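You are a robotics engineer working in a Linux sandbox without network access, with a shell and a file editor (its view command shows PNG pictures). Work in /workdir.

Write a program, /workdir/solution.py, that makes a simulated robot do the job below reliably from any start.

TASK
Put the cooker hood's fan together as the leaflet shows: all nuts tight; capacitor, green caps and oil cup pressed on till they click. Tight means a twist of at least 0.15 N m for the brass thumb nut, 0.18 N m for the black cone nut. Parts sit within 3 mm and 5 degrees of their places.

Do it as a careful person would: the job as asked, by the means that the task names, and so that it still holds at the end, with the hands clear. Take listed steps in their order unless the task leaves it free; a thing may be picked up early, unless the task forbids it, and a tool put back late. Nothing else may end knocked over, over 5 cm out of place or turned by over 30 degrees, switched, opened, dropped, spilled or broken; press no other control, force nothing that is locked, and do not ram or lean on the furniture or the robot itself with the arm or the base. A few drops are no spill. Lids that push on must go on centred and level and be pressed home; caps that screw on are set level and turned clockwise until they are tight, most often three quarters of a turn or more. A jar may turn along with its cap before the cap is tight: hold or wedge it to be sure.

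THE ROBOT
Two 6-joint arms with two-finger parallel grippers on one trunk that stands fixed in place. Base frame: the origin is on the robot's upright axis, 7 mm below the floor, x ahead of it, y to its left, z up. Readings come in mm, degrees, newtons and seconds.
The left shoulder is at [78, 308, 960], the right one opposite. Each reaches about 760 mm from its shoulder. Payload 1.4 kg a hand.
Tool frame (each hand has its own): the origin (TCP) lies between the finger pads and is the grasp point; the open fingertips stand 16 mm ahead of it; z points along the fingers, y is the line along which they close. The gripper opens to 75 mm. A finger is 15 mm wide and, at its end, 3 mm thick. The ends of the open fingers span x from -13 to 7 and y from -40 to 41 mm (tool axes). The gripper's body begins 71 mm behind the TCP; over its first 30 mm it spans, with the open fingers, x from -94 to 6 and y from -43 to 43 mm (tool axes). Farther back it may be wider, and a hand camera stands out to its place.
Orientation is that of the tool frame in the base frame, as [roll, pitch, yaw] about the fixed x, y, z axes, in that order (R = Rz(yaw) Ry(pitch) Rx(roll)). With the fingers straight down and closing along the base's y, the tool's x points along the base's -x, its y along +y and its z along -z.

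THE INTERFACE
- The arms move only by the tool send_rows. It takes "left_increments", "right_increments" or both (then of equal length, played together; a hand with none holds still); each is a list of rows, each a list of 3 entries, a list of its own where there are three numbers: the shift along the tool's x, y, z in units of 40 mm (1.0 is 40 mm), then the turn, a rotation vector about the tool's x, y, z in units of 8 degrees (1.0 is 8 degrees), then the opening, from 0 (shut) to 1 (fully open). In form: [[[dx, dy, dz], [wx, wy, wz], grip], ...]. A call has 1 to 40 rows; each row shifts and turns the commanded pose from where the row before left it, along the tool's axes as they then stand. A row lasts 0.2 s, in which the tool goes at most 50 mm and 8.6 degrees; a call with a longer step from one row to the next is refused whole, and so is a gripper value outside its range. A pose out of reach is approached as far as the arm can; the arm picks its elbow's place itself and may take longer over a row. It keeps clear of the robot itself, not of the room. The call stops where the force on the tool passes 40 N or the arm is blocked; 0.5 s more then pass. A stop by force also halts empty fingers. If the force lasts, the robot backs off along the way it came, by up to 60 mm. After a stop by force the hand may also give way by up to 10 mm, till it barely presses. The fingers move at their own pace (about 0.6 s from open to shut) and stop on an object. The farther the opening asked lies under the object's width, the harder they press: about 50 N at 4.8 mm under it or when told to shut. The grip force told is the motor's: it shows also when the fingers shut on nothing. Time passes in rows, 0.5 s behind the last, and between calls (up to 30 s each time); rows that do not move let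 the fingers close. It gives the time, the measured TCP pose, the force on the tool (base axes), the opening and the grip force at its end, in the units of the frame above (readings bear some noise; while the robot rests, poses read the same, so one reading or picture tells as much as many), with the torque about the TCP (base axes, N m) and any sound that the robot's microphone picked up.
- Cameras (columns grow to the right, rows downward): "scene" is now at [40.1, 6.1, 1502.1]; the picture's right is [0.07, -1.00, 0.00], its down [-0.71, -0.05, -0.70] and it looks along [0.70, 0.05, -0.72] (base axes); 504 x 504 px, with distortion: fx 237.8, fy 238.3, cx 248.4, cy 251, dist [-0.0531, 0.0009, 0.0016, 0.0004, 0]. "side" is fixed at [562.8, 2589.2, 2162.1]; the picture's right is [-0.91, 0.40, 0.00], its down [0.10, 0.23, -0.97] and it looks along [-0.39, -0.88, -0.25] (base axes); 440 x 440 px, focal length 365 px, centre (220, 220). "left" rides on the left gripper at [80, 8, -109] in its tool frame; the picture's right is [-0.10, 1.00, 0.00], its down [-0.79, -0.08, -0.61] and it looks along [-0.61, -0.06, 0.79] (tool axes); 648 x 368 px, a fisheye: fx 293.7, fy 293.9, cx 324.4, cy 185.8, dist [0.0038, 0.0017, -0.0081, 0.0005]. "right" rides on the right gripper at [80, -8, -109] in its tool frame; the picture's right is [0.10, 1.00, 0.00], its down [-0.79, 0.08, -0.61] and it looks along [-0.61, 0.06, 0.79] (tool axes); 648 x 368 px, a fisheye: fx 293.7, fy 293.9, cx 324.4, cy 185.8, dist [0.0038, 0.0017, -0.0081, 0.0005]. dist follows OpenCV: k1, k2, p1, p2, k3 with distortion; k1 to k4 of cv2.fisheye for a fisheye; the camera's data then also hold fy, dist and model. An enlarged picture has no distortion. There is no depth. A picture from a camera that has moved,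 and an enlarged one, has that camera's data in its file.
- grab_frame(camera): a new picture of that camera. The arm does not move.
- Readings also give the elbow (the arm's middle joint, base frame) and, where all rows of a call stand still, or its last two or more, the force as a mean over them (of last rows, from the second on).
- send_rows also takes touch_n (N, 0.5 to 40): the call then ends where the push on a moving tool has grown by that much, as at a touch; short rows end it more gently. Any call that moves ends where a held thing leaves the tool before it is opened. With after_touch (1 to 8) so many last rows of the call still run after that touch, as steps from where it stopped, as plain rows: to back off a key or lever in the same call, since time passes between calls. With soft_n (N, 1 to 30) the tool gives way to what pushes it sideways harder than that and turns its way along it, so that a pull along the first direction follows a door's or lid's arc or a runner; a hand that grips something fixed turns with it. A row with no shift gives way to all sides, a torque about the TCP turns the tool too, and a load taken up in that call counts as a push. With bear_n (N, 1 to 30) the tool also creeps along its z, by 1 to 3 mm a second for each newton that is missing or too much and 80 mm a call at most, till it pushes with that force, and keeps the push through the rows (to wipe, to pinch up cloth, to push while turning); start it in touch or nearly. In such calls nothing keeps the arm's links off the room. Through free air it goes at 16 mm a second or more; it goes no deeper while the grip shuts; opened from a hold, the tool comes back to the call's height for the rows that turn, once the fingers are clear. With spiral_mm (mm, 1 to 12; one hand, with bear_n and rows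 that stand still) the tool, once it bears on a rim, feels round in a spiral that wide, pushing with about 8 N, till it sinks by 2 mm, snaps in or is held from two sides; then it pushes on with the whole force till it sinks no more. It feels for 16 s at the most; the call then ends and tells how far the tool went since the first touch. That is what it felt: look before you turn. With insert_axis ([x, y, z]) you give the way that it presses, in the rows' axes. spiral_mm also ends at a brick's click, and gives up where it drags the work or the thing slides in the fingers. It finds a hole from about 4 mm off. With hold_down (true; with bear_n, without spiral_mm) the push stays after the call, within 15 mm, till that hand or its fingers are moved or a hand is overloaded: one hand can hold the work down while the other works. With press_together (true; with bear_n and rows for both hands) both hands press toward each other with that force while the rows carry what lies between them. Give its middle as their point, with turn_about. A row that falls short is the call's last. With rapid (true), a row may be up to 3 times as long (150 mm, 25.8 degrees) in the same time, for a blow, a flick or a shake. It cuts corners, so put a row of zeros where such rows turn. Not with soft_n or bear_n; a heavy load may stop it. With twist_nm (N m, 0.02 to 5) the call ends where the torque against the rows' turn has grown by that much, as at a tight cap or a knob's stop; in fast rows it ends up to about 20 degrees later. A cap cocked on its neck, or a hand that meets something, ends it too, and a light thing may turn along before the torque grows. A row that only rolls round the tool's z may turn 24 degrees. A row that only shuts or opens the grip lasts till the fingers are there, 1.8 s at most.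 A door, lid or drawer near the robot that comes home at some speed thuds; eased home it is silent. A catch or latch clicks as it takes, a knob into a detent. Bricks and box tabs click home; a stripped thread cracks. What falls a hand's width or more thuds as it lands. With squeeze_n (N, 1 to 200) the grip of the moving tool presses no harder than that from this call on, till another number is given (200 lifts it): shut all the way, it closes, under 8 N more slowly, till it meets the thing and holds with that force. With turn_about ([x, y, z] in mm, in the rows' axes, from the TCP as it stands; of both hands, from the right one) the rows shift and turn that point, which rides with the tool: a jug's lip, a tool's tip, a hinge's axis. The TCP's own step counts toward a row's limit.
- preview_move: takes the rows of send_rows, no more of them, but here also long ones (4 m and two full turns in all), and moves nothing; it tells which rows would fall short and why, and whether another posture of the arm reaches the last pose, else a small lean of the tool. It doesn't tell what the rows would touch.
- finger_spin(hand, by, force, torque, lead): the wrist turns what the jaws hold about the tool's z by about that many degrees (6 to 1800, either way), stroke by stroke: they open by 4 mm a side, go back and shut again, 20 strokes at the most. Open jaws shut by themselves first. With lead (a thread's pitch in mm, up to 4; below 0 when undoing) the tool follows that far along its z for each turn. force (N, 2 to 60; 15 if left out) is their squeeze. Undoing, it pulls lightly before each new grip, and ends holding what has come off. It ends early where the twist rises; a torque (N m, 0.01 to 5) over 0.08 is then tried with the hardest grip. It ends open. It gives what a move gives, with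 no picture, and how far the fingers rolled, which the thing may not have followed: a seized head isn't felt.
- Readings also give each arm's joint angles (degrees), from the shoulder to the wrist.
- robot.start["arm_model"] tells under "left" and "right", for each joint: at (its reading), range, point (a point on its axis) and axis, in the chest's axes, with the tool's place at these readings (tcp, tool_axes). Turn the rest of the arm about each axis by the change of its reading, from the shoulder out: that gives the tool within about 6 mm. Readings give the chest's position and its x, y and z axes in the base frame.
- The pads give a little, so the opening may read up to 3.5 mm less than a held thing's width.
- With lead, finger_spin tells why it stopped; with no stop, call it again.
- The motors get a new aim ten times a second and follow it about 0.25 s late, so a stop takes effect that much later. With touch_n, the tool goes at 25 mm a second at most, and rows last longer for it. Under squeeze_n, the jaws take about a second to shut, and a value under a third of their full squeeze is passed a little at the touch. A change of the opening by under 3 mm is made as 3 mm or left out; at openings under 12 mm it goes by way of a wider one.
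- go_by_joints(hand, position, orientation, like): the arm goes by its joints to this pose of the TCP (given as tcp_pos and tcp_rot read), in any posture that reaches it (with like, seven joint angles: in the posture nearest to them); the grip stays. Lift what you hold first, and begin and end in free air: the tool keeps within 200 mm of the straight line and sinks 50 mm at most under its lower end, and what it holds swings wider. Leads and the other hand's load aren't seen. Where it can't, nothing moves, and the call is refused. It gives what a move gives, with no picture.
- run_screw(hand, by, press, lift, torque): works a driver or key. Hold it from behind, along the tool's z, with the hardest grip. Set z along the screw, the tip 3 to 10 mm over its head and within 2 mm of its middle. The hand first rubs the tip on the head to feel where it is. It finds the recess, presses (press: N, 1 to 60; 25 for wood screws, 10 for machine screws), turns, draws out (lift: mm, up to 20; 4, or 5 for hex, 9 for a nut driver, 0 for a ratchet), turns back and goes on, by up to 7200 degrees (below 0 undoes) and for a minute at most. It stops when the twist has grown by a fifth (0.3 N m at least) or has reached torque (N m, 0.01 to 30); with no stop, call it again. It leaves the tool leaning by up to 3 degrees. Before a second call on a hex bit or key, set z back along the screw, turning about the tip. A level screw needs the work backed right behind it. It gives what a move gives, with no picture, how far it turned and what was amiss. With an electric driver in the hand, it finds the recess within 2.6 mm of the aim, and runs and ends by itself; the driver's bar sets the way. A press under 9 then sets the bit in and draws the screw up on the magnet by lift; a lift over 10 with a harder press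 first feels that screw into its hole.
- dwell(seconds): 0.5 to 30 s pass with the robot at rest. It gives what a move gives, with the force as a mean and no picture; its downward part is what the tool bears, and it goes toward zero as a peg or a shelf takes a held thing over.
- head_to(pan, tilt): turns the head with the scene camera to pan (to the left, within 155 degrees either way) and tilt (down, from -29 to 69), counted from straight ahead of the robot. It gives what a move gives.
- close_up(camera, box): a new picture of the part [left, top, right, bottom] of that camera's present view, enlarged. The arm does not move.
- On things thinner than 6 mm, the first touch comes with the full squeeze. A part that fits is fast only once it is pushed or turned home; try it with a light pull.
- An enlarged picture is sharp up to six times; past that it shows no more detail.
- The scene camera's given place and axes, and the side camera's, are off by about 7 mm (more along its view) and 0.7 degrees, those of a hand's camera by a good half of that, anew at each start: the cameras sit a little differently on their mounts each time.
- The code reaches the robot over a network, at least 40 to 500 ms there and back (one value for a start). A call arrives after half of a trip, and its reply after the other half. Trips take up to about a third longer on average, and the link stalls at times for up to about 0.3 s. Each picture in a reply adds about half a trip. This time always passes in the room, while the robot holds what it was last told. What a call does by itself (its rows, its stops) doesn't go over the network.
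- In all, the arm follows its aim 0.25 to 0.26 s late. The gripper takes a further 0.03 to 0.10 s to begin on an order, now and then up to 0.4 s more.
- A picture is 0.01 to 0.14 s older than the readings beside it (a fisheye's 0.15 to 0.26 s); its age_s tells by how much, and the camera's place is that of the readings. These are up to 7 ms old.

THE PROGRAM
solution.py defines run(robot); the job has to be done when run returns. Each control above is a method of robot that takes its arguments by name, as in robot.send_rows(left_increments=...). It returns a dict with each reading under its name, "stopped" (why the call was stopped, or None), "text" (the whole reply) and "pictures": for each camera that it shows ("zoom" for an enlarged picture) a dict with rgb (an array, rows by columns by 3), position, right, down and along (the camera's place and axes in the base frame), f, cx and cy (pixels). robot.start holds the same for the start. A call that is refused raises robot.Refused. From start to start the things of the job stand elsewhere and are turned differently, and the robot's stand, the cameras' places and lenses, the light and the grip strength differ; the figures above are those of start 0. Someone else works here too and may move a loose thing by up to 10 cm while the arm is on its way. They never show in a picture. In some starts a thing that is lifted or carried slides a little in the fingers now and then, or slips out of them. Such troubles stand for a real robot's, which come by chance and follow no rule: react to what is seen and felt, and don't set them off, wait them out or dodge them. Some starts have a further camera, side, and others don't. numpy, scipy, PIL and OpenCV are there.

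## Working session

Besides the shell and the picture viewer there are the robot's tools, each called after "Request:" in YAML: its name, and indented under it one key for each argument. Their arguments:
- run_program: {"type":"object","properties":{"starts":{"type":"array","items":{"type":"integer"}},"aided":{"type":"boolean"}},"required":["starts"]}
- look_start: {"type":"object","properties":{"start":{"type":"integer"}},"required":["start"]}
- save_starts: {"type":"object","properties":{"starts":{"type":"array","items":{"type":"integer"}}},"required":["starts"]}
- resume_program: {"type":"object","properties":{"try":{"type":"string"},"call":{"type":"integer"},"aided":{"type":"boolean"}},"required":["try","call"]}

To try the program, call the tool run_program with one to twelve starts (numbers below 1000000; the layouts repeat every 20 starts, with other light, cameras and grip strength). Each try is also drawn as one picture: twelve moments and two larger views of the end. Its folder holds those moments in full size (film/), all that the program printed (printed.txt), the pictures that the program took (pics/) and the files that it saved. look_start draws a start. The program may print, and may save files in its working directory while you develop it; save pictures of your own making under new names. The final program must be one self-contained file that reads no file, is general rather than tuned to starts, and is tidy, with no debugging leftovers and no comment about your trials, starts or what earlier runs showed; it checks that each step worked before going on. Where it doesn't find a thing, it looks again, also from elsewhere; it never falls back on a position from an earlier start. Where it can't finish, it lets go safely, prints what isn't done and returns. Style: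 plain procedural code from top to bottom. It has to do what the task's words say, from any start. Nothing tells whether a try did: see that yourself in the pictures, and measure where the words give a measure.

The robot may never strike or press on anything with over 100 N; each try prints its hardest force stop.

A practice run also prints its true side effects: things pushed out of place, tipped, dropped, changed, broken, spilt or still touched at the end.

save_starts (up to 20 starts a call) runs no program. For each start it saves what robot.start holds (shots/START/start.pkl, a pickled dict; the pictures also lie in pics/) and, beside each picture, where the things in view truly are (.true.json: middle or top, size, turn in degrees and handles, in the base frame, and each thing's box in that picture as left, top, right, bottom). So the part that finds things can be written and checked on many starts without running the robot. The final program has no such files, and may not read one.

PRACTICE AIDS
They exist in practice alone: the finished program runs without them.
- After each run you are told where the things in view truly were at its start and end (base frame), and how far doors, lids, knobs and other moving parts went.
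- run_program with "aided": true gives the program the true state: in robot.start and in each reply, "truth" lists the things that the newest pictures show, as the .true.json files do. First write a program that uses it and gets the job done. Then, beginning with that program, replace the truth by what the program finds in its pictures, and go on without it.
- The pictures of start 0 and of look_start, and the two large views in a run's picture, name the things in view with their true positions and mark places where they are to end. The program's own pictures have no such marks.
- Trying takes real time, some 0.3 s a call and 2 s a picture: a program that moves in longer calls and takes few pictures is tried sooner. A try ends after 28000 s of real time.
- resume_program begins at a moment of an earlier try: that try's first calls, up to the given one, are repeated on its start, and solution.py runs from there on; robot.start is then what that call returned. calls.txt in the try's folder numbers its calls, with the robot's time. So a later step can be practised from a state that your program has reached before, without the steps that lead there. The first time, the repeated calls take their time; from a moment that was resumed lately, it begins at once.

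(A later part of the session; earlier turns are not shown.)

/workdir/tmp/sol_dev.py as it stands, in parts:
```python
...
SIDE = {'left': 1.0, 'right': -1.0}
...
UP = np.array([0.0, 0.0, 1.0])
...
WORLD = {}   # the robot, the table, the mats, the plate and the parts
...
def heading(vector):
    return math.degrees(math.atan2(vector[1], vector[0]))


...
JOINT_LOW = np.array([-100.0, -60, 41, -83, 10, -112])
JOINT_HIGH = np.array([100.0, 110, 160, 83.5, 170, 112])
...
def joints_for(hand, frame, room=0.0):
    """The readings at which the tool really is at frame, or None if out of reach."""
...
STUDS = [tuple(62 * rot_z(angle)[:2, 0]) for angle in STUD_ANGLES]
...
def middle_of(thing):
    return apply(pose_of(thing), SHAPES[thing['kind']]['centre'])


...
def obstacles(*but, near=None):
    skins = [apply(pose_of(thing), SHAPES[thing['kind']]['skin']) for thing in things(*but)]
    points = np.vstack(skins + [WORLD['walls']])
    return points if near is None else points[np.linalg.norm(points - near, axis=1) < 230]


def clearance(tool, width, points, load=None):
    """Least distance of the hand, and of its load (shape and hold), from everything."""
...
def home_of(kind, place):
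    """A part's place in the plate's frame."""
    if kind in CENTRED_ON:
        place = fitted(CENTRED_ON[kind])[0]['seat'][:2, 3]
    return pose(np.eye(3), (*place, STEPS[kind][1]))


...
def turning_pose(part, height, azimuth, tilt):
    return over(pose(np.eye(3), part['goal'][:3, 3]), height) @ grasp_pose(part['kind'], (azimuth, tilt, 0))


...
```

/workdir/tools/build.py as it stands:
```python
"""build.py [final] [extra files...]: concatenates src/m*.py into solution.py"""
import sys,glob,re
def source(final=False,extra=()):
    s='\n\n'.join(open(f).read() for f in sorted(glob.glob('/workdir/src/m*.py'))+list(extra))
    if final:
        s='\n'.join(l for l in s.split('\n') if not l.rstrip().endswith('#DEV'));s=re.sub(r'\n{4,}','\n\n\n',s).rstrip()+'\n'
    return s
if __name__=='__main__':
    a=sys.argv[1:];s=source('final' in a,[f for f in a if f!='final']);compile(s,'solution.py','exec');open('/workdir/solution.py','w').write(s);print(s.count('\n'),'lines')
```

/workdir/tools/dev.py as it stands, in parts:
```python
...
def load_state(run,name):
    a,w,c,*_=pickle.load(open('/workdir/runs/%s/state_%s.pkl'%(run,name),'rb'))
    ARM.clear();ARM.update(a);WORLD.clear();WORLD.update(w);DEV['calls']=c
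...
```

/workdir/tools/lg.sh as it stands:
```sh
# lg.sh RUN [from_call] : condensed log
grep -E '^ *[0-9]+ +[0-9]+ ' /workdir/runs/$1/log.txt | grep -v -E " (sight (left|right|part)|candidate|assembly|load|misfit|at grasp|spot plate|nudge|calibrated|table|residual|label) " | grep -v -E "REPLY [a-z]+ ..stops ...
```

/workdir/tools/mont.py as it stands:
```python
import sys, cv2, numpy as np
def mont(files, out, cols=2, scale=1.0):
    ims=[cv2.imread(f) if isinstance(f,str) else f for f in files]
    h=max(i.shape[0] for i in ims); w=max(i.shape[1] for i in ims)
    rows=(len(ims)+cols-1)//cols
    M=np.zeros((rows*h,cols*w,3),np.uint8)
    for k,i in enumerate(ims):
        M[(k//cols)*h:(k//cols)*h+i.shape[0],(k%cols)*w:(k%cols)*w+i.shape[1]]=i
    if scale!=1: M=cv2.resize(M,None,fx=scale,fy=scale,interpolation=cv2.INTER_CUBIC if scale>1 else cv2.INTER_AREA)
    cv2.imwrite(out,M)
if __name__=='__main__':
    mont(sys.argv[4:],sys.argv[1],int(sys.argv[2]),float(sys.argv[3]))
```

View /tmp/m.jpg

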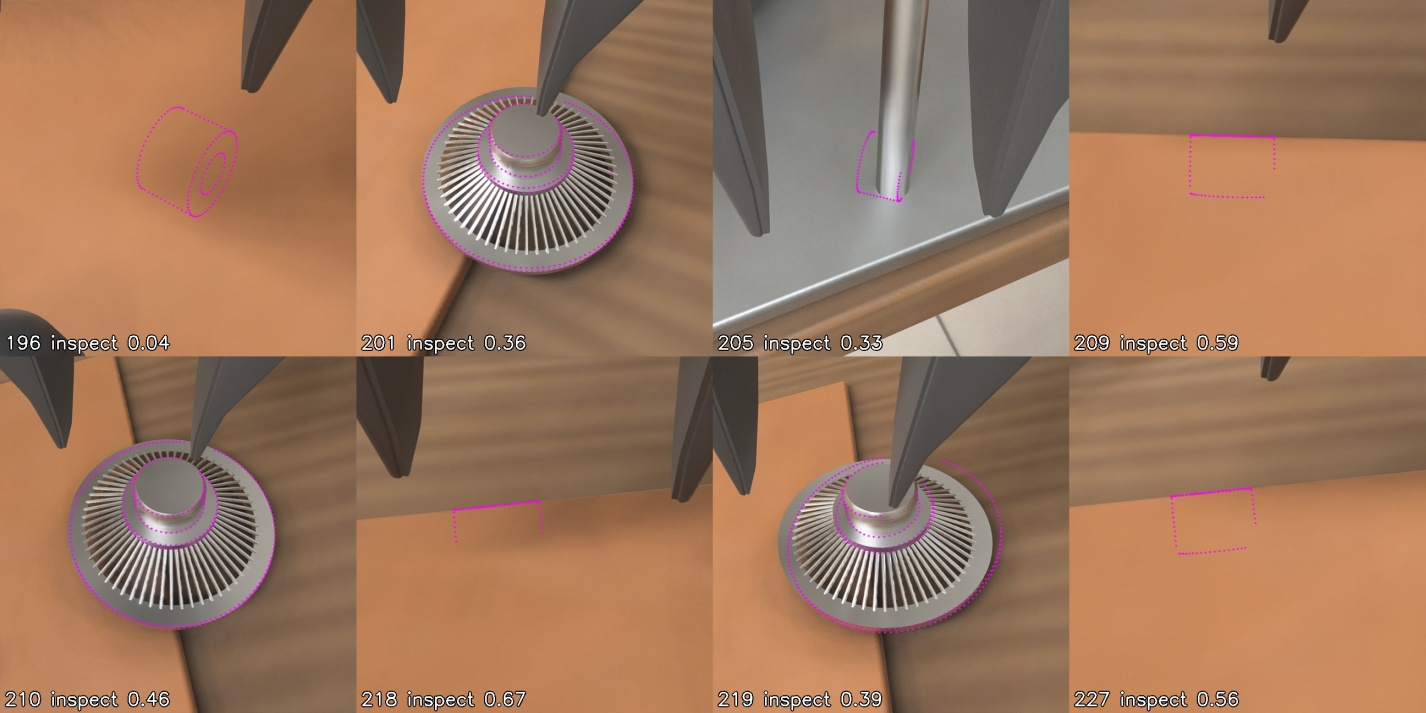

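```bash
cd /workdir && awk '$2>=650 && $2<=680' runs/038_start128/log.txt | grep candidate | sed -E 's/ +/ /g' | cut -c1-100; echo; sh tools/lg.sh 038_start131 374 675 | grep -v -E "lined up|back " | cut -c1-135 | head -70
```

```text
1434 656 candidate spacer [694. -18. 751.] 0.35 0.38 89.99
1434 656 candidate spacer [358. 140. 751.] 0.33 0.51 90.01
1434 656 candidate spacer [644. 42. 751.] 0.33 0.0 90.0
1449 666 candidate grease guard [ 498. -326. 757.] 0.37 0.74 9.96
1449 666 candidate grease guard [ 290. -462. 757.] 0.1 0.13 5.6
1462 675 candidate spacer [ 658. -198. 751.] 0.35 0.85 14.35
1462 675 candidate spacer [ 586. -126. 751.] 0.32 0.0 90.0
1462 675 candidate spacer [ 622. -192. 751.] 0.25 0.38 28.75

374 SEAT motor 132 0.61 [-0.3 -1.01 23.92] 0.38
374 STATE 4 cpu 62.11
374 ==== STEP 5 thumb nut
377 inspect thumb nut left 133 0.54 0.04 [-0.48 1.53 0.65]
377 PLAN thumb nut (23, 'left', (0, 36, 0), 75) {'left': 16, 'right': 13} 63.54
377 PICK left thumb nut (0, 36, 0) [450.58 296.1 752.62]
383 closed thumb nut 20.4 22
385 STATE held385 cpu 63.81
416 LANDED thumb nut 144 [-0.05 -0.37 3.09 -3.11 -3.7 0.01] [-0.13 -0.34 3.12] [-0.1 0.5 2.4]
421 SEAT thumb nut 146 0.62 [-0.01 62.2 34.12] 0.99
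421 STROKE right 27 488 464
425 SEAT thumb nut 148 0.6 [0.06 62.16 34.2 ] 0.79
427 SEAT thumb nut 149 0.6 [0.11 62.08 34.28] 0.79
429 TURN 0 20.5 [-0.03 0.77 0.2 -0.4 -0.1 0.22] [0.01 0.04 0.06] 
434 TURN 1 21.7 [-0.51 0.12 -0.53 0.2 0.21 -0.64] [-0.08 0.06 0.03] 
436 TURN 2 20.4 [-0.44 0.61 0.99 -0.01 -0.23 -0.19] [0. -0.06 0.02] 
438 TURN 3 21.7 [-0.26 0.51 0.43 0.13 0.17 -0.4 ] [-0.1 0.05 0.08] 
440 SEAT thumb nut 150 0.55 [0.38 61.67 34.29] 0.82
442 TURN 4 20.4 [0.2 -0.29 0.62 0.01 -0.1 -0.65] [-0.08 0.11 0.05] 
444 TURN 5 21.7 [0.85 -0.53 -0.52 0.09 -0.08 -0.35] [-0.13 0.11 -0.02] 
446 TURN 6 20.4 [-1.27 -0.31 0.93 -0.06 0.25 -0.56] [-0.03 -0.02 0.06] 
451 TURN 7 21.7 [-0.12 -0.69 -0.88 -0.07 0.3 -0.66] [-0.2 0.09 0.05] 
453 SEAT thumb nut 151 0.58 [0.36 61.92 34.01] 0.99
456 TURN 8 20.4 [0.42 0.45 -0.56 -0.09 -0.12 -0.3 ] [-0.06 0. 0.02] 
458 TURN 9 21.7 [0.59 0.18 -0.66 0.04 0.04 -0.3 ] [-0.11 -0.14 0.01] 
462 TURN 10 20.4 [-0.74 -0.64 -0.05 0.01 0.17 -0.65] [-0.11 -0.15 0.02] 
466 TURN 11 21.6 [0.71 0.2 1.38 0.12 -0.03 -0.64] [-0.16 -0.12 0.07] 
468 SEAT thumb nut 152 0.54 [0.31 61.77 33.8 ] 0.86
473 TURN 12 20.5 [1.6 1.43 2.95 0.09 -0.74 -0.35] [0. -0.02 0.01] 
475 TURN 13 21.7 [-0.21 0.63 0.01 0.01 0.16 -0.87] [-0.19 -0.04 0.06] 
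479 TURN 14 20.5 [0.3 -0.38 0.79 -0.06 -0.35 -0.56] [-0.01 0.07 0.04] 
483 TURN 15 21.7 [0.01 -0.35 -0.86 0.08 0.14 -0.84] [-0.14 -0.01 0.05] 
485 SEAT thumb nut 153 0.53 [0.31 61.93 33.47] 0.82
490 TURN 16 20.5 [1.23 0.14 0.12 -0.21 -0.37 -0.69] [-0.21 -0.15 0. ] 
492 TURN 17 21.7 [-1.24 -0.12 -1.16 0.12 0.16 -0.62] [-0.1 0.06 0.05] 
494 TURN 18 20.4 [-1.05 0.6 1.23 0.05 0.15 -0.69] [-0.04 0.02 0.02] 
498 TURN 19 21.7 [0.68 -0.25 -0.07 0.2 -0.06 -0.62] [-0.1 0.05 0.03] 
500 SEAT thumb nut 154 0.56 [0.26 61.68 33.23] 0.83
501 TURN 20 20.5 [0.17 1.29 1.39 0.01 -0.26 -0.41] [-0.03 -0.08 0.01] 
503 TURN 21 21.7 [-1.27 0.79 -1.12 0.16 0.22 -0.67] [-0.13 -0.05 0.01] 
505 TURN 22 20.5 [1.71 0.35 0.81 0.38 -0.57 -0.66] [-0.1 -0.1 0.03] 
511 TURN 23 21.7 [-2.32 1.51 -2.04 0.19 0.36 -0.31] [-0.07 -0.07 0. ] 
513 SEAT thumb nut 155 0.56 [0.28 61.94 32.95] 0.92
514 TURN 24 20.4 [-0.84 -0.53 -1.08 -0.01 0.26 -0.6 ] [-0.27 -0.06 -0.02] 
516 TURN 25 21.6 [0.02 0.11 1.68 0.14 0.01 -0.35] [-0.12 0.04 0.03] 
518 TURN 26 20.4 [-0.61 -0.23 -1.75 0.04 0.02 -0.71] [-0.13 0.01 0.08] 
520 TURN 27 21.6 [-0.17 1.5 -1.16 0.04 0.1 -0.69] [-0.24 0.03 0.05] 
522 SEAT thumb nut 156 0.56 [0.05 61.86 32.62] 0.81
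524 TURN 28 20.5 [1.07 0.42 0.15 0.08 -0.2 -0.84] [-0.21 -0.07 0.02] 
526 TURN 29 21.7 [-0.74 -0.29 -0.21 0.05 0.06 -0.56] [-0.2 0.07 0.01] 
529 TURN 30 20.4 [0.73 -0.55 -0.39 0.09 -0.38 -0.69] [-0.16 -0.03 0.01] 
531 TURN 31 21.7 [-0.11 0.31 -0.65 0.08 -0.17 -0.56] [-0.1 -0.01 0.04] 
533 SEAT thumb nut 157 0.55 [0.28 61.89 32.47] 0.97
534 TURN 32 20.5 [-0.77 1.54 1.62 0.07 -0.36 -0.28] [-0.14 -0.04 0. ] 
538 TURN 33 21.7 [-0.14 -0.37 -0.21 0.3 -0.14 -0.43] [-0.11 -0.03 0.04] 
540 TURN 34 20.5 [0.78 0.54 0.81 -0.02 -0. -0.43] [-0.02 0. 0. ] 
542 TURN 35 21.7 [0.38 1.2 -0.91 0.3 -0.26 -0.44] [-0.11 0. 0.04] 
544 SEAT thumb nut 158 0.56 [0.23 61.56 32.33] 0.89
545 TURN 36 20.5 [0.09 -0.91 0.6 -0.02 -0. -0.56] [-0.03 -0.03 0.02] 
547 TURN 37 21.7 [0.29 0.23 1.05 0.28 -0.03 -0.78] [-0.22 0.01 0.09] 
549 TURN 38 20.5 [0.16 -0.18 -0.43 0.03 0.01 -0.84] [-0.2 -0.07 0.04] 
552 TURN 39 21.7 [0.03 0.47 0.45 0.26 0.03 -0.52] [-0.05 -0.08 0.01] 
554 SEAT thumb nut 159 0.57 [0.24 61.91 31.97] 0.9
555 TURN 40 20.5 [0.61 -0.26 1.05 0.01 -0.32 -0.57] [-0.11 -0.11 0.02] 
559 TURN 41 21.7 [-1.81 1.19 -0.42 0.21 0.17 0.2 ] [-0.03 -0.12 0.01] 
561 TURN 42 20.4 [0.72 0.38 0.33 0. 0.02 -0.62] [-0.13 -0.01 0. ] 
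565 TURN 43 21.7 [-1.59 -0.35 -0.03 0.15 0.26 -0.41] [-0.08 -0.09 0.07] 
567 SEAT thumb nut 160 0.59 [0.25 61.66 31.82] 0.79
568 TURN 44 20.4 [-1.56 1.63 1.42 0.01 0.25 -0.45] [-0.27 -0.14 0.01] 
570 TURN 45 21.7 [-0.02 0.38 -0.57 0.05 0.07 -0.53] [-0.14 -0.04 0. ] 
```

```bash
cd /workdir && for d in runs/038_*; do echo -n "$d "; grep STROKE $d/log.txt | awk '{printf "%s/%s/%d ", $4,$5,$6-$7}'; echo; done; cd tools; cat > /tmp/t.py <<'EOF'
from dev import *
load_state('038_start131','4')
print(WORLD['plate']['pose'][:3,3],WORLD['edge'],WORLD['bench'][:3,3],heading(WORLD['bench'][:3,0]))
part={'kind':'thumb nut','goal':home_of('thumb nut',STUDS[0]),'seat':home_of('thumb nut',STUDS[0])}
points=obstacles(near=middle_of(part)+60*UP);points=points[points[:,2]>WORLD['table']+30]
for hand in SIDE:
  for tilt in (-27,-15,3,9,15,21,27,33,39,45,52,60):
    s=''
    for az in range(360,0,-8):
        tools=[turning_pose(part,28+e,az,tilt) for e in (0,8,25)]
        q=[joints_for(hand,t,-99) for t in tools]
        if any(x is None for x in q):s+='.';continue
        r=np.min([np.minimum(x-JOINT_LOW,JOINT_HIGH-x) for x in q],axis=0)
        if r.min()<1:s+='abcdef'[r.argmin()];continue
        c=min(clearance(t,34,points) for t in tools)
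        s+='x' if c<0 else str(int(min(c,9)))
    print('%5s %3d'%(hand,tilt),s)
EOF
PYTHONPATH=.:$PYTHONPATH python3 /tmp/t.py
```

```text
runs/038_start122 left/15/104 left/21/104 right/27/112 left/15/208 left/15/208 left/15/208 
runs/038_start124 left/15/104 left/21/104 right/27/96 left/15/208 
runs/038_start126 left/15/104 left/21/96 right/21/152 left/15/216 
runs/038_start127 right/21/64 left/21/112 right/21/152 right/15/200 
runs/038_start128 left/15/96 left/21/112 left/21/192 
runs/038_start129 left/15/104 left/21/112 right/21/160 left/15/208 
runs/038_start131 right/27/24 
runs/038_start132 left/15/128 left/21/144 left/21/168 left/15/216 
runs/038_start135 
runs/038_start136 
runs/038_start137 right/15/96 left/21/112 right/21/160 right/15/216 
runs/038_start138 
[498.66 -26.41 740.99] -189.13932063779987 [545.3  -33.61 741.02] -4.270652770996095
 left -27 ........cfffffffffffffc......................
 left -15 ..........fffffffffff........................
 left   3 .............................................
 left   9 .............................................
 left  15 .............................................
 left  21 .............................................
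 left  27 ...................................cccccc....
 left  33 ................................ccx0963x05cc.
 left  39 ...............................c2xx01xxx02xxc
 left  45 c.............................cxxxxxxxxx01xxx
 left  52 c.............................cxxxxxxxxxxxxxx
 left  60 x.............................xxxxxxxxxxxxxxx
right -27 fffffffffffffffx............................c
right -15 cffffffffffffff..............................
right   3 .............................................
right   9 .............................................
right  15 .............................................
right  21 ............................ccccc............
right  27 ........................cc1438999x0cc........
right  33 .......................cxx14x1489xx09c.......
right  39 ......................c1xx13xxx02xx01xc......
right  45 ......................21xxx1xxxxxxxxxxc......
right  52 .....................cxxxxxxxxxxxxxxxxx......
right  60 .....................cxxxxxxxxxxxxxxxxx......
```

```bash
cd /workdir && for d in runs/038_* runs/034_*; do grep -E "PULL|pulled" $d/log.txt | sed -E 's/ +/ /g; s/\[ /[/g' | awk -v d=${d: -3} '/PULL/{n=split($0,a,"["); p=a[n]} /pulled/{n=split($0,a,"[");print d, p, "->", a[n]}' | awk '{printf "%s plan %4.0f %4.0f %5.1f got %4.0f %4.0f %5.1f\n",$1,$2,$3,$7,($8=="->"?$9:$10),($8=="->"?$10:$11),($8=="->"?$14:$15)}'; done | paste - - ; sh tools/lg.sh 038_start135 113 420 | grep -v -E "lined up|back " | cut -c1-150 | head -50
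```

```text
122 plan  -75  -18   5.1 got  -56  -22   5.5	122 plan  -25   -3  -4.9 got  -12   -3  -2.7
124 plan  -86  -29   3.6 got  -66  -36   1.5	126 plan -115  -35   2.3 got -109  -18   4.5
127 plan -105    1   4.8 got  -85   14   5.9	128 plan  -90  -22  -2.1 got  -87  -11  -1.8
129 plan  -88  -23   6.4 got  -76  -34   0.4	131 plan  -60   -4   4.2 got  -45    6   4.7
132 plan  -68  -28  -5.5 got  -64  -17   7.2	132 plan  -12  -26  -7.2 got  -12  -20  -6.7
135 plan -119  -18  -0.0 got  -97  -34  -7.9	136 plan -105  -21  -2.6 got  -89  -30  -6.8
136 plan  -25   25  10.3 got  -24   19  10.5	137 plan -119   13   2.4 got -110   -6  -3.5
138 plan  -58  -23   4.7 got  -39  -25   3.6	138 plan  -25   -6  -4.9 got  -17   -4  -3.4
100 plan  -88  -24   6.2 got  -73  -30   4.1	101 plan -104  -19   2.4 got  -93  -32  -4.2
102 plan  -90  -13   3.5 got  -72  -28  -3.4	103 plan -105    3  -2.8 got  -90   15   0.8
104 plan  -86  -29   3.6 got  -66  -37   0.2	105 plan  -29  -11   1.4 got  -11   -9   0.4
110 plan -105    2   4.7 got  -93   -8   2.6	111 plan  -60   -4   4.2 got  -42    6   3.3
113 plan -119   13   0.0 got -106   21   3.6	114 plan  -38  -15  -6.4 got  -22   -8  -4.1
115 plan -118  -24   1.5 got  -95  -40  -5.3	119 plan -118  -30   4.4 got  -91  -38   2.6
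119 plan  -30   -4  -0.3 got  -16   -5   0.6	119 plan  -25   -5  -4.8 got  -13   -4  -2.3
113 find plate 46 0.72
113 pulled [-97.37 -34.29 0.9 0.01 0.06 -7.9 ]
113 STATE plate cpu 33.68
113 ==== STEP 0 capacitor
115 inspect capacitor right 47 0.77 91.03 [1.29 -1.97 0.57]
115 PLAN capacitor None {'left': 9, 'right': 9} 34.6
115 PICK right capacitor (270, 102, 0) [436.37 -197.12 752.6 ]
123 closed capacitor 30.9 32
125 SET DOWN right [439.11 -319.2 742.82] 90.0
130 down 2.35
134 inspect capacitor right 52 0.7 90.25 [0.71 1.96 -0.31]
134 PLAN capacitor None {'left': 9, 'right': 9} 36.46
134 PICK right capacitor (270, 60, 0) [438.43 -317.05 745.21]
147 closed capacitor 31.3 32
149 SET DOWN right [451.33 -233.31 743.82] 0.0
154 down -1.07
158 inspect capacitor right 57 0.87 1.02 [0.33 0.04 -3.74]
158 PLAN capacitor (10, 'right', (270, 12, 0), -180) {'left': 9, 'right': 9} 38.26
158 PICK right capacitor (270, 12, 0) [452.84 -233.32 743.77]
168 closed capacitor 30.9 32
170 STATE held170 cpu 38.53
181 LANDED capacitor 65 [25.63 15.95 5.91 -1.24 1.17 -1.25] [25.63 15.95 5.91 -1.24 1.17 -1.25] [-0.7 -0.8 0.4]
193 LANDED capacitor 69 [16.78 15.13 2.99 -1.47 3.19 -1.48] [16.78 15.13 2.99 -1.47 3.19 -1.48] [0.6 2.7 2.5]
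211 LANDED capacitor 75 [23.44 14.59 3.24 -1.6 2.08 -1.29] [23.44 14.59 3.24 -1.6 2.08 -1.29] [0.6 2.1 0.1]
227 LANDED capacitor 80 [25.85 16.71 3.14 -0.53 2.15 -1.61] [25.85 16.71 3.14 -0.53 2.15 -1.61] [0.4 0.1 -0.1]
246 LANDED capacitor 86 [-2.22 0.11 0.75 -3.83 6.83 -0.46] [5.99 7.91 2.35 1.45 -0.66 -0.4 ] [1.2 -0.5 7.1]
257 LANDED capacitor 90 [24.69 15.02 4.63 -0.88 1.6 -1.3 ] [24.69 15.02 4.63 -0.88 1.6 -1.3 ] [0.9 0.6 -0.7]
258 SET DOWN right [441.95 -335.96 733.82] 0.0
263 down 1.44
269 inspect capacitor right 93 0.8 0.18 [-2.68 -0.03 -0.39]
269 PLAN capacitor (10, 'right', (270, 12, 0), -180) {'left': 9, 'right': 9} 43.88
269 PICK right capacitor (270, 12, 0) [438.29 -342.19 735.31]
275 closed capacitor 30.9 32
277 STATE held277 cpu 44.12
306 LANDED capacitor 104 [23.97 12.89 3.01 -2.14 1.04 -1.02] [23.97 12.89 3.01 -2.14 1.04 -1.02] [0.6 0.2 0.1]
319 LANDED capacitor 108 [23.68 12.44 4.3 -1.17 2.17 -1.74] [23.68 12.44 4.3 -1.17 2.17 -1.74] [0. -1.1 0.6]
338 LANDED capacitor 113 [24.9 13.78 3.32 -1.21 2.16 -1.45] [24.9 13.78 3.32 -1.21 2.16 -1.45] [-0.2 -0.4 -0.1]
354 LANDED capacitor 118 [-1.95 0.72 0.23 -4.32 7.36 -0.99] [7.81 10.58 2.09 2.03 -1.12 -0.36] [-0.1 -1.3 7. ]
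370 LANDED capacitor 123 [-1.94 0.44 0.74 -4.09 5.45 -0.8 ] [4.76 7.2 2.22 1.29 -0.34 -0.24] [1.3 1.3 7.4]
387 LANDED capacitor 128 [28.07 14.07 3.15 -0.86 0.44 -1.69] [28.07 14.07 3.15 -0.86 0.44 -1.69] [-0.4 -0.5 0. ]
388 SET DOWN right [441.95 -335.96 733.82] 0.0
393 down 1.81
399 inspect capacitor right 131 0.92 0.87 [-0.42 -0.67 -0.92]
399 PLAN capacitor (10, 'right', (270, 12, 0), -180) {'left': 9, 'right': 9} 50.26
399 PICK right capacitor (270, 12, 0) [444.32 -338.87 734.85]
412 closed capacitor 30.9 32
414 STATE held414 cpu 50.55
```

```bash
cd /workdir && sh tools/lg.sh 038_start135 170 246 | cut -c1-150 | head -20; sh tools/lg.sh 038_start136 121 420 | grep -v -E "lined up|back " | cut -c1-150 | head -50;  python3 tools/mont.py /tmp/m.jpg 4 0.55 runs/038_start135/v0{64,65,68,69,84,85,86,90}.jpg
```

```text
170 STATE held170 cpu 38.53
178 lined up 0 0.33 [-3.4 -4.34 -5.15 -0.8 -0.88 -0.07]
181 LANDED capacitor 65 [25.63 15.95 5.91 -1.24 1.17 -1.25] [25.63 15.95 5.91 -1.24 1.17 -1.25] [-0.7 -0.8 0.4]
190 lined up 0 0.42 [-3.64 -4.79 -5.67 -0.44 -0.04 -0.09]
193 LANDED capacitor 69 [16.78 15.13 2.99 -1.47 3.19 -1.48] [16.78 15.13 2.99 -1.47 3.19 -1.48] [0.6 2.7 2.5]
203 lined up 0 1.65 [-5.34 -4.2 -7.17 -0.52 0.49 0.39]
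205 lined up 1 0.56 [-4.3 -5.28 -6.81 -0.76 0.41 -0.26]
208 lined up 2 0.22 [-3.59 -4.88 -6.58 -0.8 0.03 0.01]
211 LANDED capacitor 75 [23.44 14.59 3.24 -1.6 2.08 -1.29] [23.44 14.59 3.24 -1.6 2.08 -1.29] [0.6 2.1 0.1]
218 lined up 0 0.6 [-4.85 -4.27 -7.42 -0.27 0.75 -0.13]
224 lined up 1 0.4 [-3.91 -4.01 -7.19 -0.36 0.42 0.15]
227 LANDED capacitor 80 [25.85 16.71 3.14 -0.53 2.15 -1.61] [25.85 16.71 3.14 -0.53 2.15 -1.61] [0.4 0.1 -0.1]
238 lined up 0 0.62 [-4.55 -4.78 -6.62 -0.18 0.01 0.36]
240 lined up 1 0.54 [-4.4 -4.82 -6.48 -0.13 0. 0.18]
246 LANDED capacitor 86 [-2.22 0.11 0.75 -3.83 6.83 -0.46] [5.99 7.91 2.35 1.45 -0.66 -0.4 ] [1.2 -0.5 7.1]
121 find plate 48 0.78
121 pulled [-24.09 18.86 0.13 -0.07 0.2 10.54]
121 STATE plate cpu 45.67
121 ==== STEP 0 capacitor
124 inspect capacitor right 49 0.9 90.7 [-2.1 1.17 -0.35]
124 PLAN capacitor None {'left': 9, 'right': 999} 46.63
124 PICK right capacitor (90, -48, 0) [530.74 -235.93 752.07]
137 closed capacitor 31.2 32
139 SET DOWN right [453.76 -78.9 745.7 ] 13.0
144 down -0.65
148 inspect capacitor right 54 0.7 1.13 [-2.36 7.4 -4.42]
148 PLAN capacitor (22, 'left', (270, 18, 0), -180) {'left': 9, 'right': 999} 48.62
148 PICK left capacitor (270, 18, 0) [450.4 -78.71 740.57]
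158 closed capacitor 31.2 32
160 STATE held160 cpu 48.91
193 LANDED capacitor 65 [0.25 3.3 -9.42 6.44 1.74 -0.74] [0.25 3.3 -9.42 6.44 1.74 -0.74] [2.2 -1.7 4.3]
224 LANDED capacitor 72 [16.29 -1.85 -9.85 6.46 -0.1 -1.46] [16.29 -1.85 -9.85 6.46 -0.1 -1.46] [0.5 -0.1 6. ]
256 LANDED capacitor 79 [20.78 -2.46 -10.81 7.58 -0.61 -1.4 ] [20.78 -2.46 -10.81 7.58 -0.61 -1.4 ] [-0.6 -0.4 3.7]
288 LANDED capacitor 86 [17.12 -3.46 -11.62 7.45 -0.37 -1.22] [17.12 -3.46 -11.62 7.45 -0.37 -1.22] [2.3 -0.4 5.1]
320 LANDED capacitor 93 [22.76 -4.86 -11.97 7.37 -1.94 -1.1 ] [22.76 -4.86 -11.97 7.37 -1.94 -1.1 ] [-0.2 -2.1 4.9]
352 LANDED capacitor 100 [19.51 -2.98 -11.81 7.2 -0.92 -1.29] [19.51 -2.98 -11.81 7.2 -0.92 -1.29] [0. -0.3 4.7]
353 SET DOWN left [534.12 313.63 743.67] 0.0
358 down 11.62
361 inspect housing left 102 0.68 0.22 [-0.54 -0.13 1.99]
361 SET DOWN left [585.75 335.05 743.67] 0.0
366 down 11.88
369 inspect housing left 104 0.66 0.22 [0.21 -1.15 -0.3 ]
369 SET DOWN left [450.59 -86.19 743.72] 0.57
374 down 12.19
378 inspect motor right 106 0.67 0.14 [-0.14 0.24 0.5 ]
380 inspect impeller right 107 0.65 0.18 [1.96 1.14 1.55]
380 SET DOWN left [450.59 -86.19 743.72] 0.57
386 down 12.31
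387 SET DOWN left [450.59 -86.19 743.72] 0.57
392 down 12.56
```

View /tmp/m.jpg

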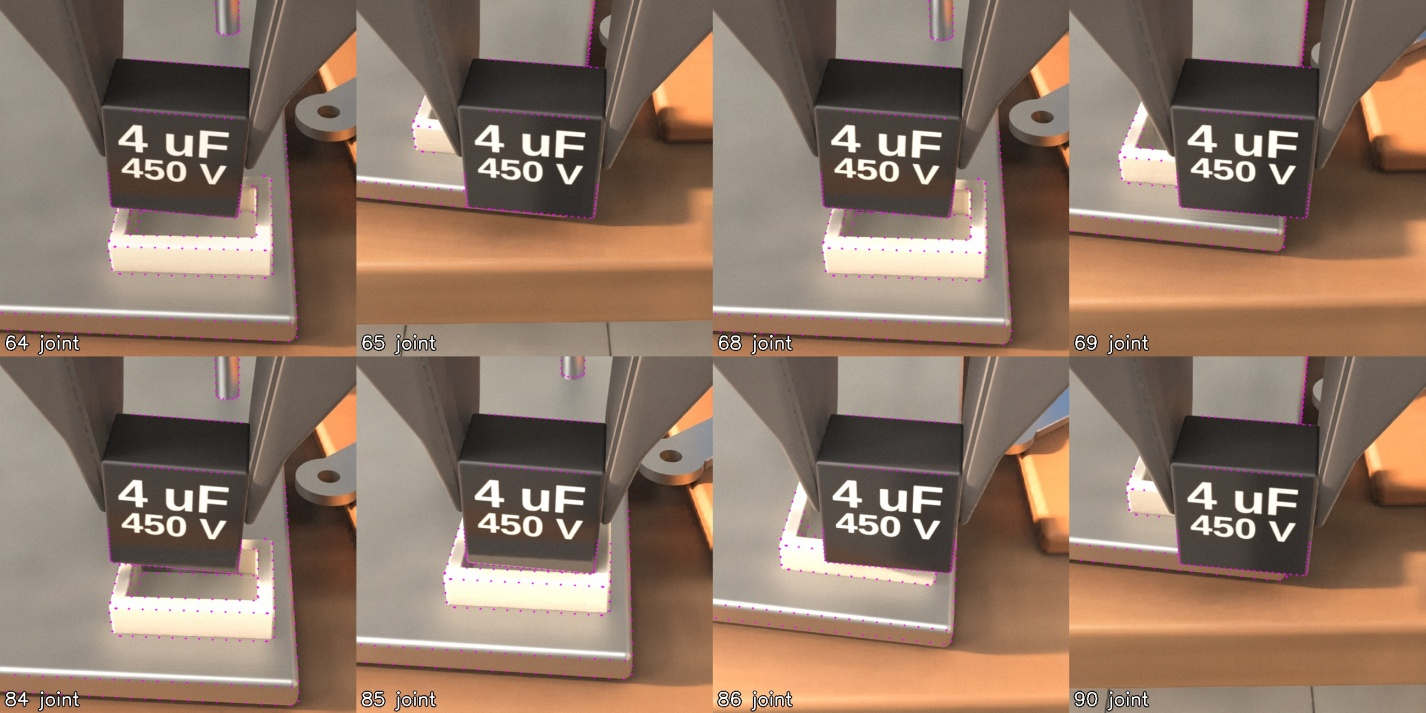

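```bash
cd /workdir && for d in runs/038_start1{22,24,26,27,28,29,31,32,37,38}; do grep -E "PLAN capacitor \(|LANDED capacitor" $d/log.txt | sed -E 's/ +/ /g; s/\[ /[/g; s/np\.float64\(([0-9]+)\.[0-9]*\)/\1/g; s/^ ?[0-9]+ [0-9]+ //; s/capacitor//; s/\{.*//' | sed "s/^/${d: -3} /"; done; awk '$2>=144 && $2<=193' runs/038_start136/log.txt | grep -E "load|sight part|assembly" | sed -E 's/ +/ /g' | head -14; python3 tools/mont.py /tmp/m.jpg 4 0.55 runs/038_start136/v0{54,55,56,57,59,60,64,65}.jpg
```

```text
122 PLAN  (10, 'right', (0, 12, 0), 180) 
122 LANDED  69 [0.32 -0.83 0.19 -5.06 7.09 -0.12] [0.54 -1.32 4.01 -0.22 0.09 0.29] [1.5 0.4 6.6]
124 PLAN  (11, 'right', (0, 12, 0), 180) 
124 LANDED  67 [0.3 -0.29 -0.66 -6.07 5.6 0.25] [0.27 -0.78 3.49 -0.13 -0.04 0.29] [-0.5 -1.6 7.6]
126 PLAN  (9, 'right', (270, 12, 0), -180) 
126 LANDED  61 [-2.47 -0.93 2.2 -5.86 6.09 0.1 ] [-1.88 -0.83 5.27 0.06 -0.13 -0.25] [0. 0.6 5.5]
127 PLAN  (11, 'right', (0, 12, 0), 180) 
127 LANDED  62 [0.07 -1.18 0.35 -4.58 6.85 0.36] [0.11 -1.8 3.81 -0.44 -0.14 0.47] [0. -0.1 5. ]
128 PLAN  (78, 'left', (90, -36, 0), 180) 
128 PLAN  (50, 'left', (270, 36, 0), -180) 
128 LANDED  67 [0.45 2.27 0.7 7.47 3.81 0.18] [0.36 2.01 4.09 0.01 -0.19 0.03] [-2.5 -1.3 8.2]
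129 PLAN  (11, 'right', (180, 12, 0), 0) 
129 LANDED  62 [0.15 -1.12 0.38 -5.07 6.78 0.41] [0.18 -1.87 4.32 0.06 0.25 0.09] [1. 0.9 6.4]
131 PLAN  (11, 'right', (180, 12, 0), 0) 
131 LANDED  68 [0.2 -0.81 -0.03 -4.13 7.36 0.27] [0.61 -1.27 4.22 -0.58 -0.22 -0.21] [-1.5 0.5 7.1]
132 PLAN  (23, 'left', (0, 12, 0), 0) 
132 LANDED  73 [-1.07 -0.23 0.64 5.19 5.15 -0.04] [-1.38 -0.26 4.59 0.62 0.14 0.39] [0.6 0. 7.1]
137 PLAN  (13, 'right', (180, 12, 0), 0) 
137 LANDED  61 [-0.03 -0.61 -0.26 -3.13 7.46 0.36] [-0.08 -0.89 2.58 0.02 -0.02 0.07] [1.1 -0.2 4.7]
138 PLAN  (14, 'left', (180, 12, 0), -180) 
138 LANDED  97 [-0.2 1.18 0.68 4.01 6.71 -0.46] [-0.38 1.19 3.38 -0.65 0.41 -0.22] [0.5 -0.6 5.9]
 325 151 sight part 55 0.48 [ 0.41 -8.05 -0.03 -0.98 -0.8 1.17]
 332 157 sight part 56 0.94 [-0.22 0.57 3.17 1.51 1.05 0.14]
 334 159 load 57 0.94 [-0.5 -0.03 -0.11 -0.44 -0.11 0.23]
 340 162 assembly 58 0.65 [-1.21 -0.51 0.44 -0.26 -0.06 0.1 ]
 340 163 assembly 59 0.66 [-0.19 0.15 0.33 -0.18 -0.02 0.1 ]
 340 163 load 59 0.58 [ 2.26 0.02 6.21 -0.09 0.04 -0.06]
 345 166 assembly 60 0.66 [ 0.87 1.44 -0.17 -0.16 0.01 0.13]
 345 166 load 60 0.58 [ 0.09 0. 0.02 0.02 0.13 -0.02]
 354 172 assembly 61 0.64 [-0.8 -1.71 0.25 -0. 0.03 -0.1 ]
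 354 172 load 61 0.53 [-0.06 -0.07 2.31 0.6 1.73 -0.66]
 363 178 assembly 62 0.65 [-0.15 -0.46 -0.06 0.02 0. -0.09]
 363 178 load 62 0.54 [ 0.06 -0.15 -0.03 0.34 -0.03 0.07]
 372 184 assembly 63 0.65 [-0.02 0.1 -0.16 -0.02 -0. -0.02]
 372 184 load 63 0.55 [ 0.07 -0.1 -0.15 0.28 -0.08 0.13]
```

View /tmp/m.jpg

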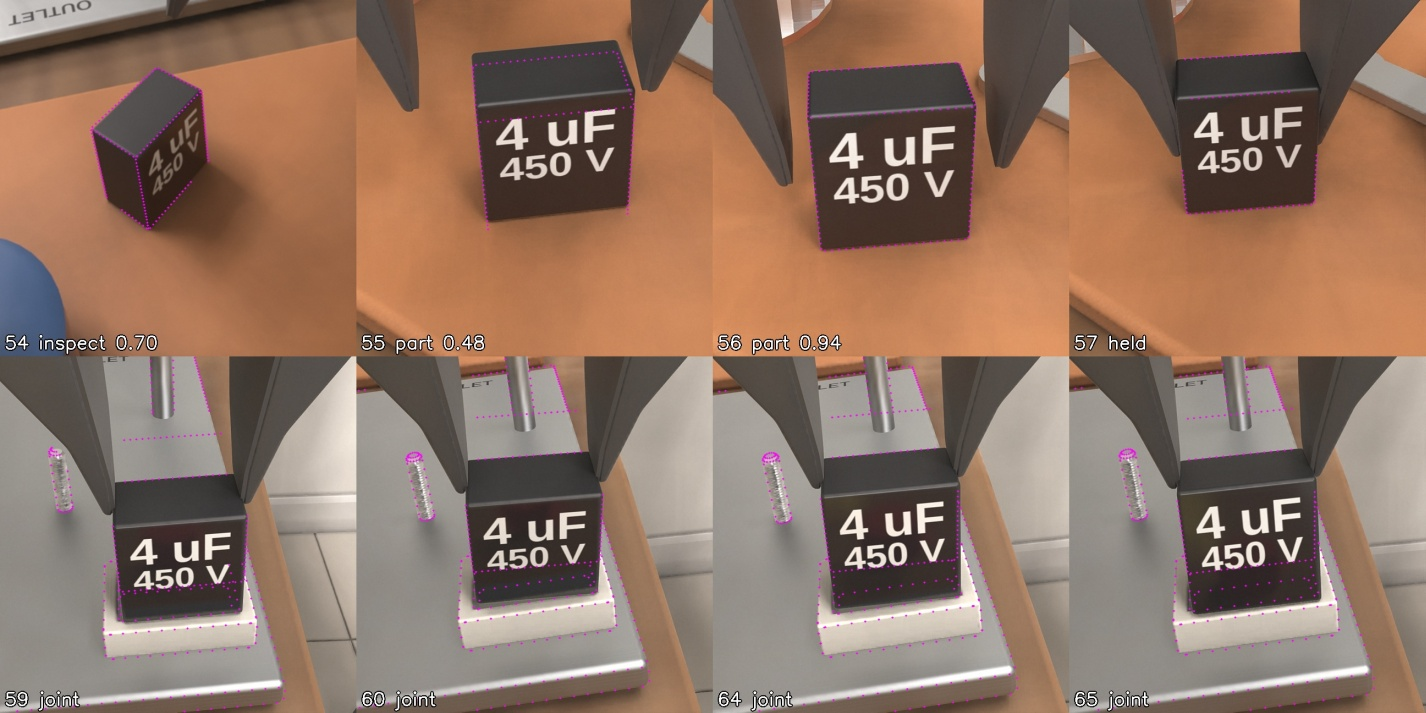

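```bash
cd /workdir && sh tools/lg.sh 038_start137 893 1020 | grep -v -E "back " | cut -c1-150 | head -50; echo;  sh tools/lg.sh 038_start138 361 390 | cut -c1-150 | head -12
```

```text
893 STATE 10 cpu 107.1
893 ==== STEP 11 housing
893 shut in? green cap 149
896 inspect housing left 242 0.74 0.47 [0.22 -1.14 -0.13]
896 PLAN housing (26, 'left', (105, 36, 1), 0) {'left': 12, 'right': 6} 112.79
896 PICK left housing (105, 36, 1) [580.82 293.33 744.77]
908 closed housing 2.3 3
910 weight 1.77 [0.05 -1.1 -1.74 -0.6 0.18 -0.39] [0. -0.36 -0.25 -0.63 -0.16 0.15]
911 weight 3.13 [-0.09 -0.99 -0.41 -0.61 0.14 0.31] [0. -0.36 -0.25 -0.63 -0.16 0.15]
911 STATE held911 cpu 113.64
927 lined up 0 82.41 [13.7 -0.38 -89.5 0.26 -1.98 1.21]
933 lined up 1 82.38 [13.52 0.16 -89.37 -0.01 -1.92 1.23]
939 lined up 2 81.26 [15.66 2.58 -87.51 -1.26 -1.2 0.94]
945 lined up 3 80.81 [15.74 2.79 -87.41 -1.64 -1.09 1.22]
947 LANDED housing 256 [17.82 1.32 -84.86 -1.97 -2.52 1.12] [-13.9 11. 21.2]
962 lined up 0 80.7 [11.37 2.08 -88.11 -0.84 -1.62 1.04]
968 lined up 1 80.52 [12.11 2.69 -87.81 -1.22 -1.35 0.96]
974 lined up 2 79.77 [14.48 5.57 -88.18 -2.71 -0.48 0.99]
980 lined up 3 79.72 [15.47 6.53 -88.94 -3.35 0.02 0.95]
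982 LANDED housing 266 [15.1 -6.11 -82.08 -2.17 -2.48 -3.54] [-16.1 8.6 21.1]
982 LOST housing 4.8 2.3
988 inspect housing right 268 0.11 0.78 [-6.29 11.41 -16.18]
997 inspect housing left 272 0.11 0.45 [-8.83 6.62 7.02]

361 SEAT rubber mount 138 0.9 [-53.29 -31.96 12.07] 0.1
361 STATE 2 cpu 72.26
361 ==== STEP 3 rubber mount
362 inspect rubber mount left 139 0.0 0.0 [-0.01 -0.01 -0.04]
369 inspect rubber mount left 143 0.9 0.15 [-0.58 -0.72 -0.23]
369 PLAN rubber mount None {'left': 2, 'right': 9} 74.31
369 NO REGRASP rubber mount {'left': 0, 'right': 0}
370 inspect rubber mount left 144 0.89 0.14 [-0. 0.05 0.1 ]
370 PLAN rubber mount None {'left': 2, 'right': 9} 76.79
370 NO REGRASP rubber mount {'left': 0, 'right': 0}
371 inspect rubber mount left 145 0.91 0.12 [0.05 -0.03 -0.16]
371 PLAN rubber mount None {'left': 2, 'right': 9} 79.22
```

```bash
cd /workdir && awk '$2>=908 && $2<=927' runs/038_start137/log.txt | sed -E 's/ +/ /g' | cut -c1-130; ls runs/038_start137/v24*.jpg; python3 tools/mont.py /tmp/m.jpg 4 0.55 runs/038_start137/v2{42,45,46,47,49,56}.jpg runs/038_start138/v1{39,43}.jpg
```

```text
1832 908 closed housing 2.3 3
1832 909 load 245 0.7 [-2.59 -3.78 -0.73 -0.45 0.3 -3.87]
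1835 910 weight 1.77 [ 0.05 -1.1 -1.74 -0.6 0.18 -0.39] [ 0. -0.36 -0.25 -0.63 -0.16 0.15]
1836 911 residual [-0.09 -0.99 -0.41 -0.61 0.14 0.31] [ 0. -0.36 -0.25 -0.63 -0.16 0.15]
1836 911 weight 3.13 [-0.09 -0.99 -0.41 -0.61 0.14 0.31] [ 0. -0.36 -0.25 -0.63 -0.16 0.15]
1836 911 STATE held911 cpu 113.64
1840 912 residual [-1.2 0.07 -0.84 -1.14 1.1 -0.19] [ 0. -0.36 -0.26 -0.63 0.07 0.15]
1840 913 assembly 246 0.52 [-3.41 1.63 -0.6 -0.34 0.08 0.42]
1840 914 assembly 247 0.5 [ 4.93 -0.81 0.97 -0.48 0.07 0.12]
1840 914 load 247 0.67 [-1.68 5.11 4.83 -2.37 -1.71 1.29]
1845 915 residual [-1.89 6.22 2.55 -6.08 -1.3 0.46] [ 0. -0.36 -0.26 -0.66 -0. 0.17]
1845 916 assembly 248 0.68 [-2.16 -0.6 -0.45 -0.15 0.11 -0.22]
1848 917 residual [-1.36 8.72 2.95 -7.17 -0.83 0.65] [ 0. -0.36 -0.26 -0.65 0.01 0.16]
1848 918 assembly 249 0.64 [-1.12 -0.29 -0.26 -0.07 0.07 -0.22]
1852 919 residual [-1.38 8.53 2.88 -6.94 -1.14 0.64] [ 0. -0.36 -0.26 -0.64 0.01 0.16]
1852 920 assembly 250 0.64 [-1.13 0.16 -0.3 -0.05 0.09 -0.16]
1852 921 assembly 251 0.5 [-1.31 0.5 -0.33 0.06 0.02 -0.44]
1852 921 load 251 0.7 [12.58 3.43 -7.36 -1.12 6.51 1.12]
1861 927 assembly 252 0.96 [-0. 0.12 0.06 0.01 0. -0.02]
1861 927 load 252 0.72 [ 1.07 -3.15 -2.76 1.26 1.08 -1.01]
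1861 927 lined up 0 82.41 [ 13.7 -0.38 -89.5 0.26 -1.98 1.21]
runs/038_start137/v240.jpg
runs/038_start137/v241.jpg
runs/038_start137/v242.jpg
runs/038_start137/v243.jpg
runs/038_start137/v244.jpg
runs/038_start137/v245.jpg
runs/038_start137/v246.jpg
runs/038_start137/v247.jpg
runs/038_start137/v248.jpg
runs/038_start137/v249.jpg
```

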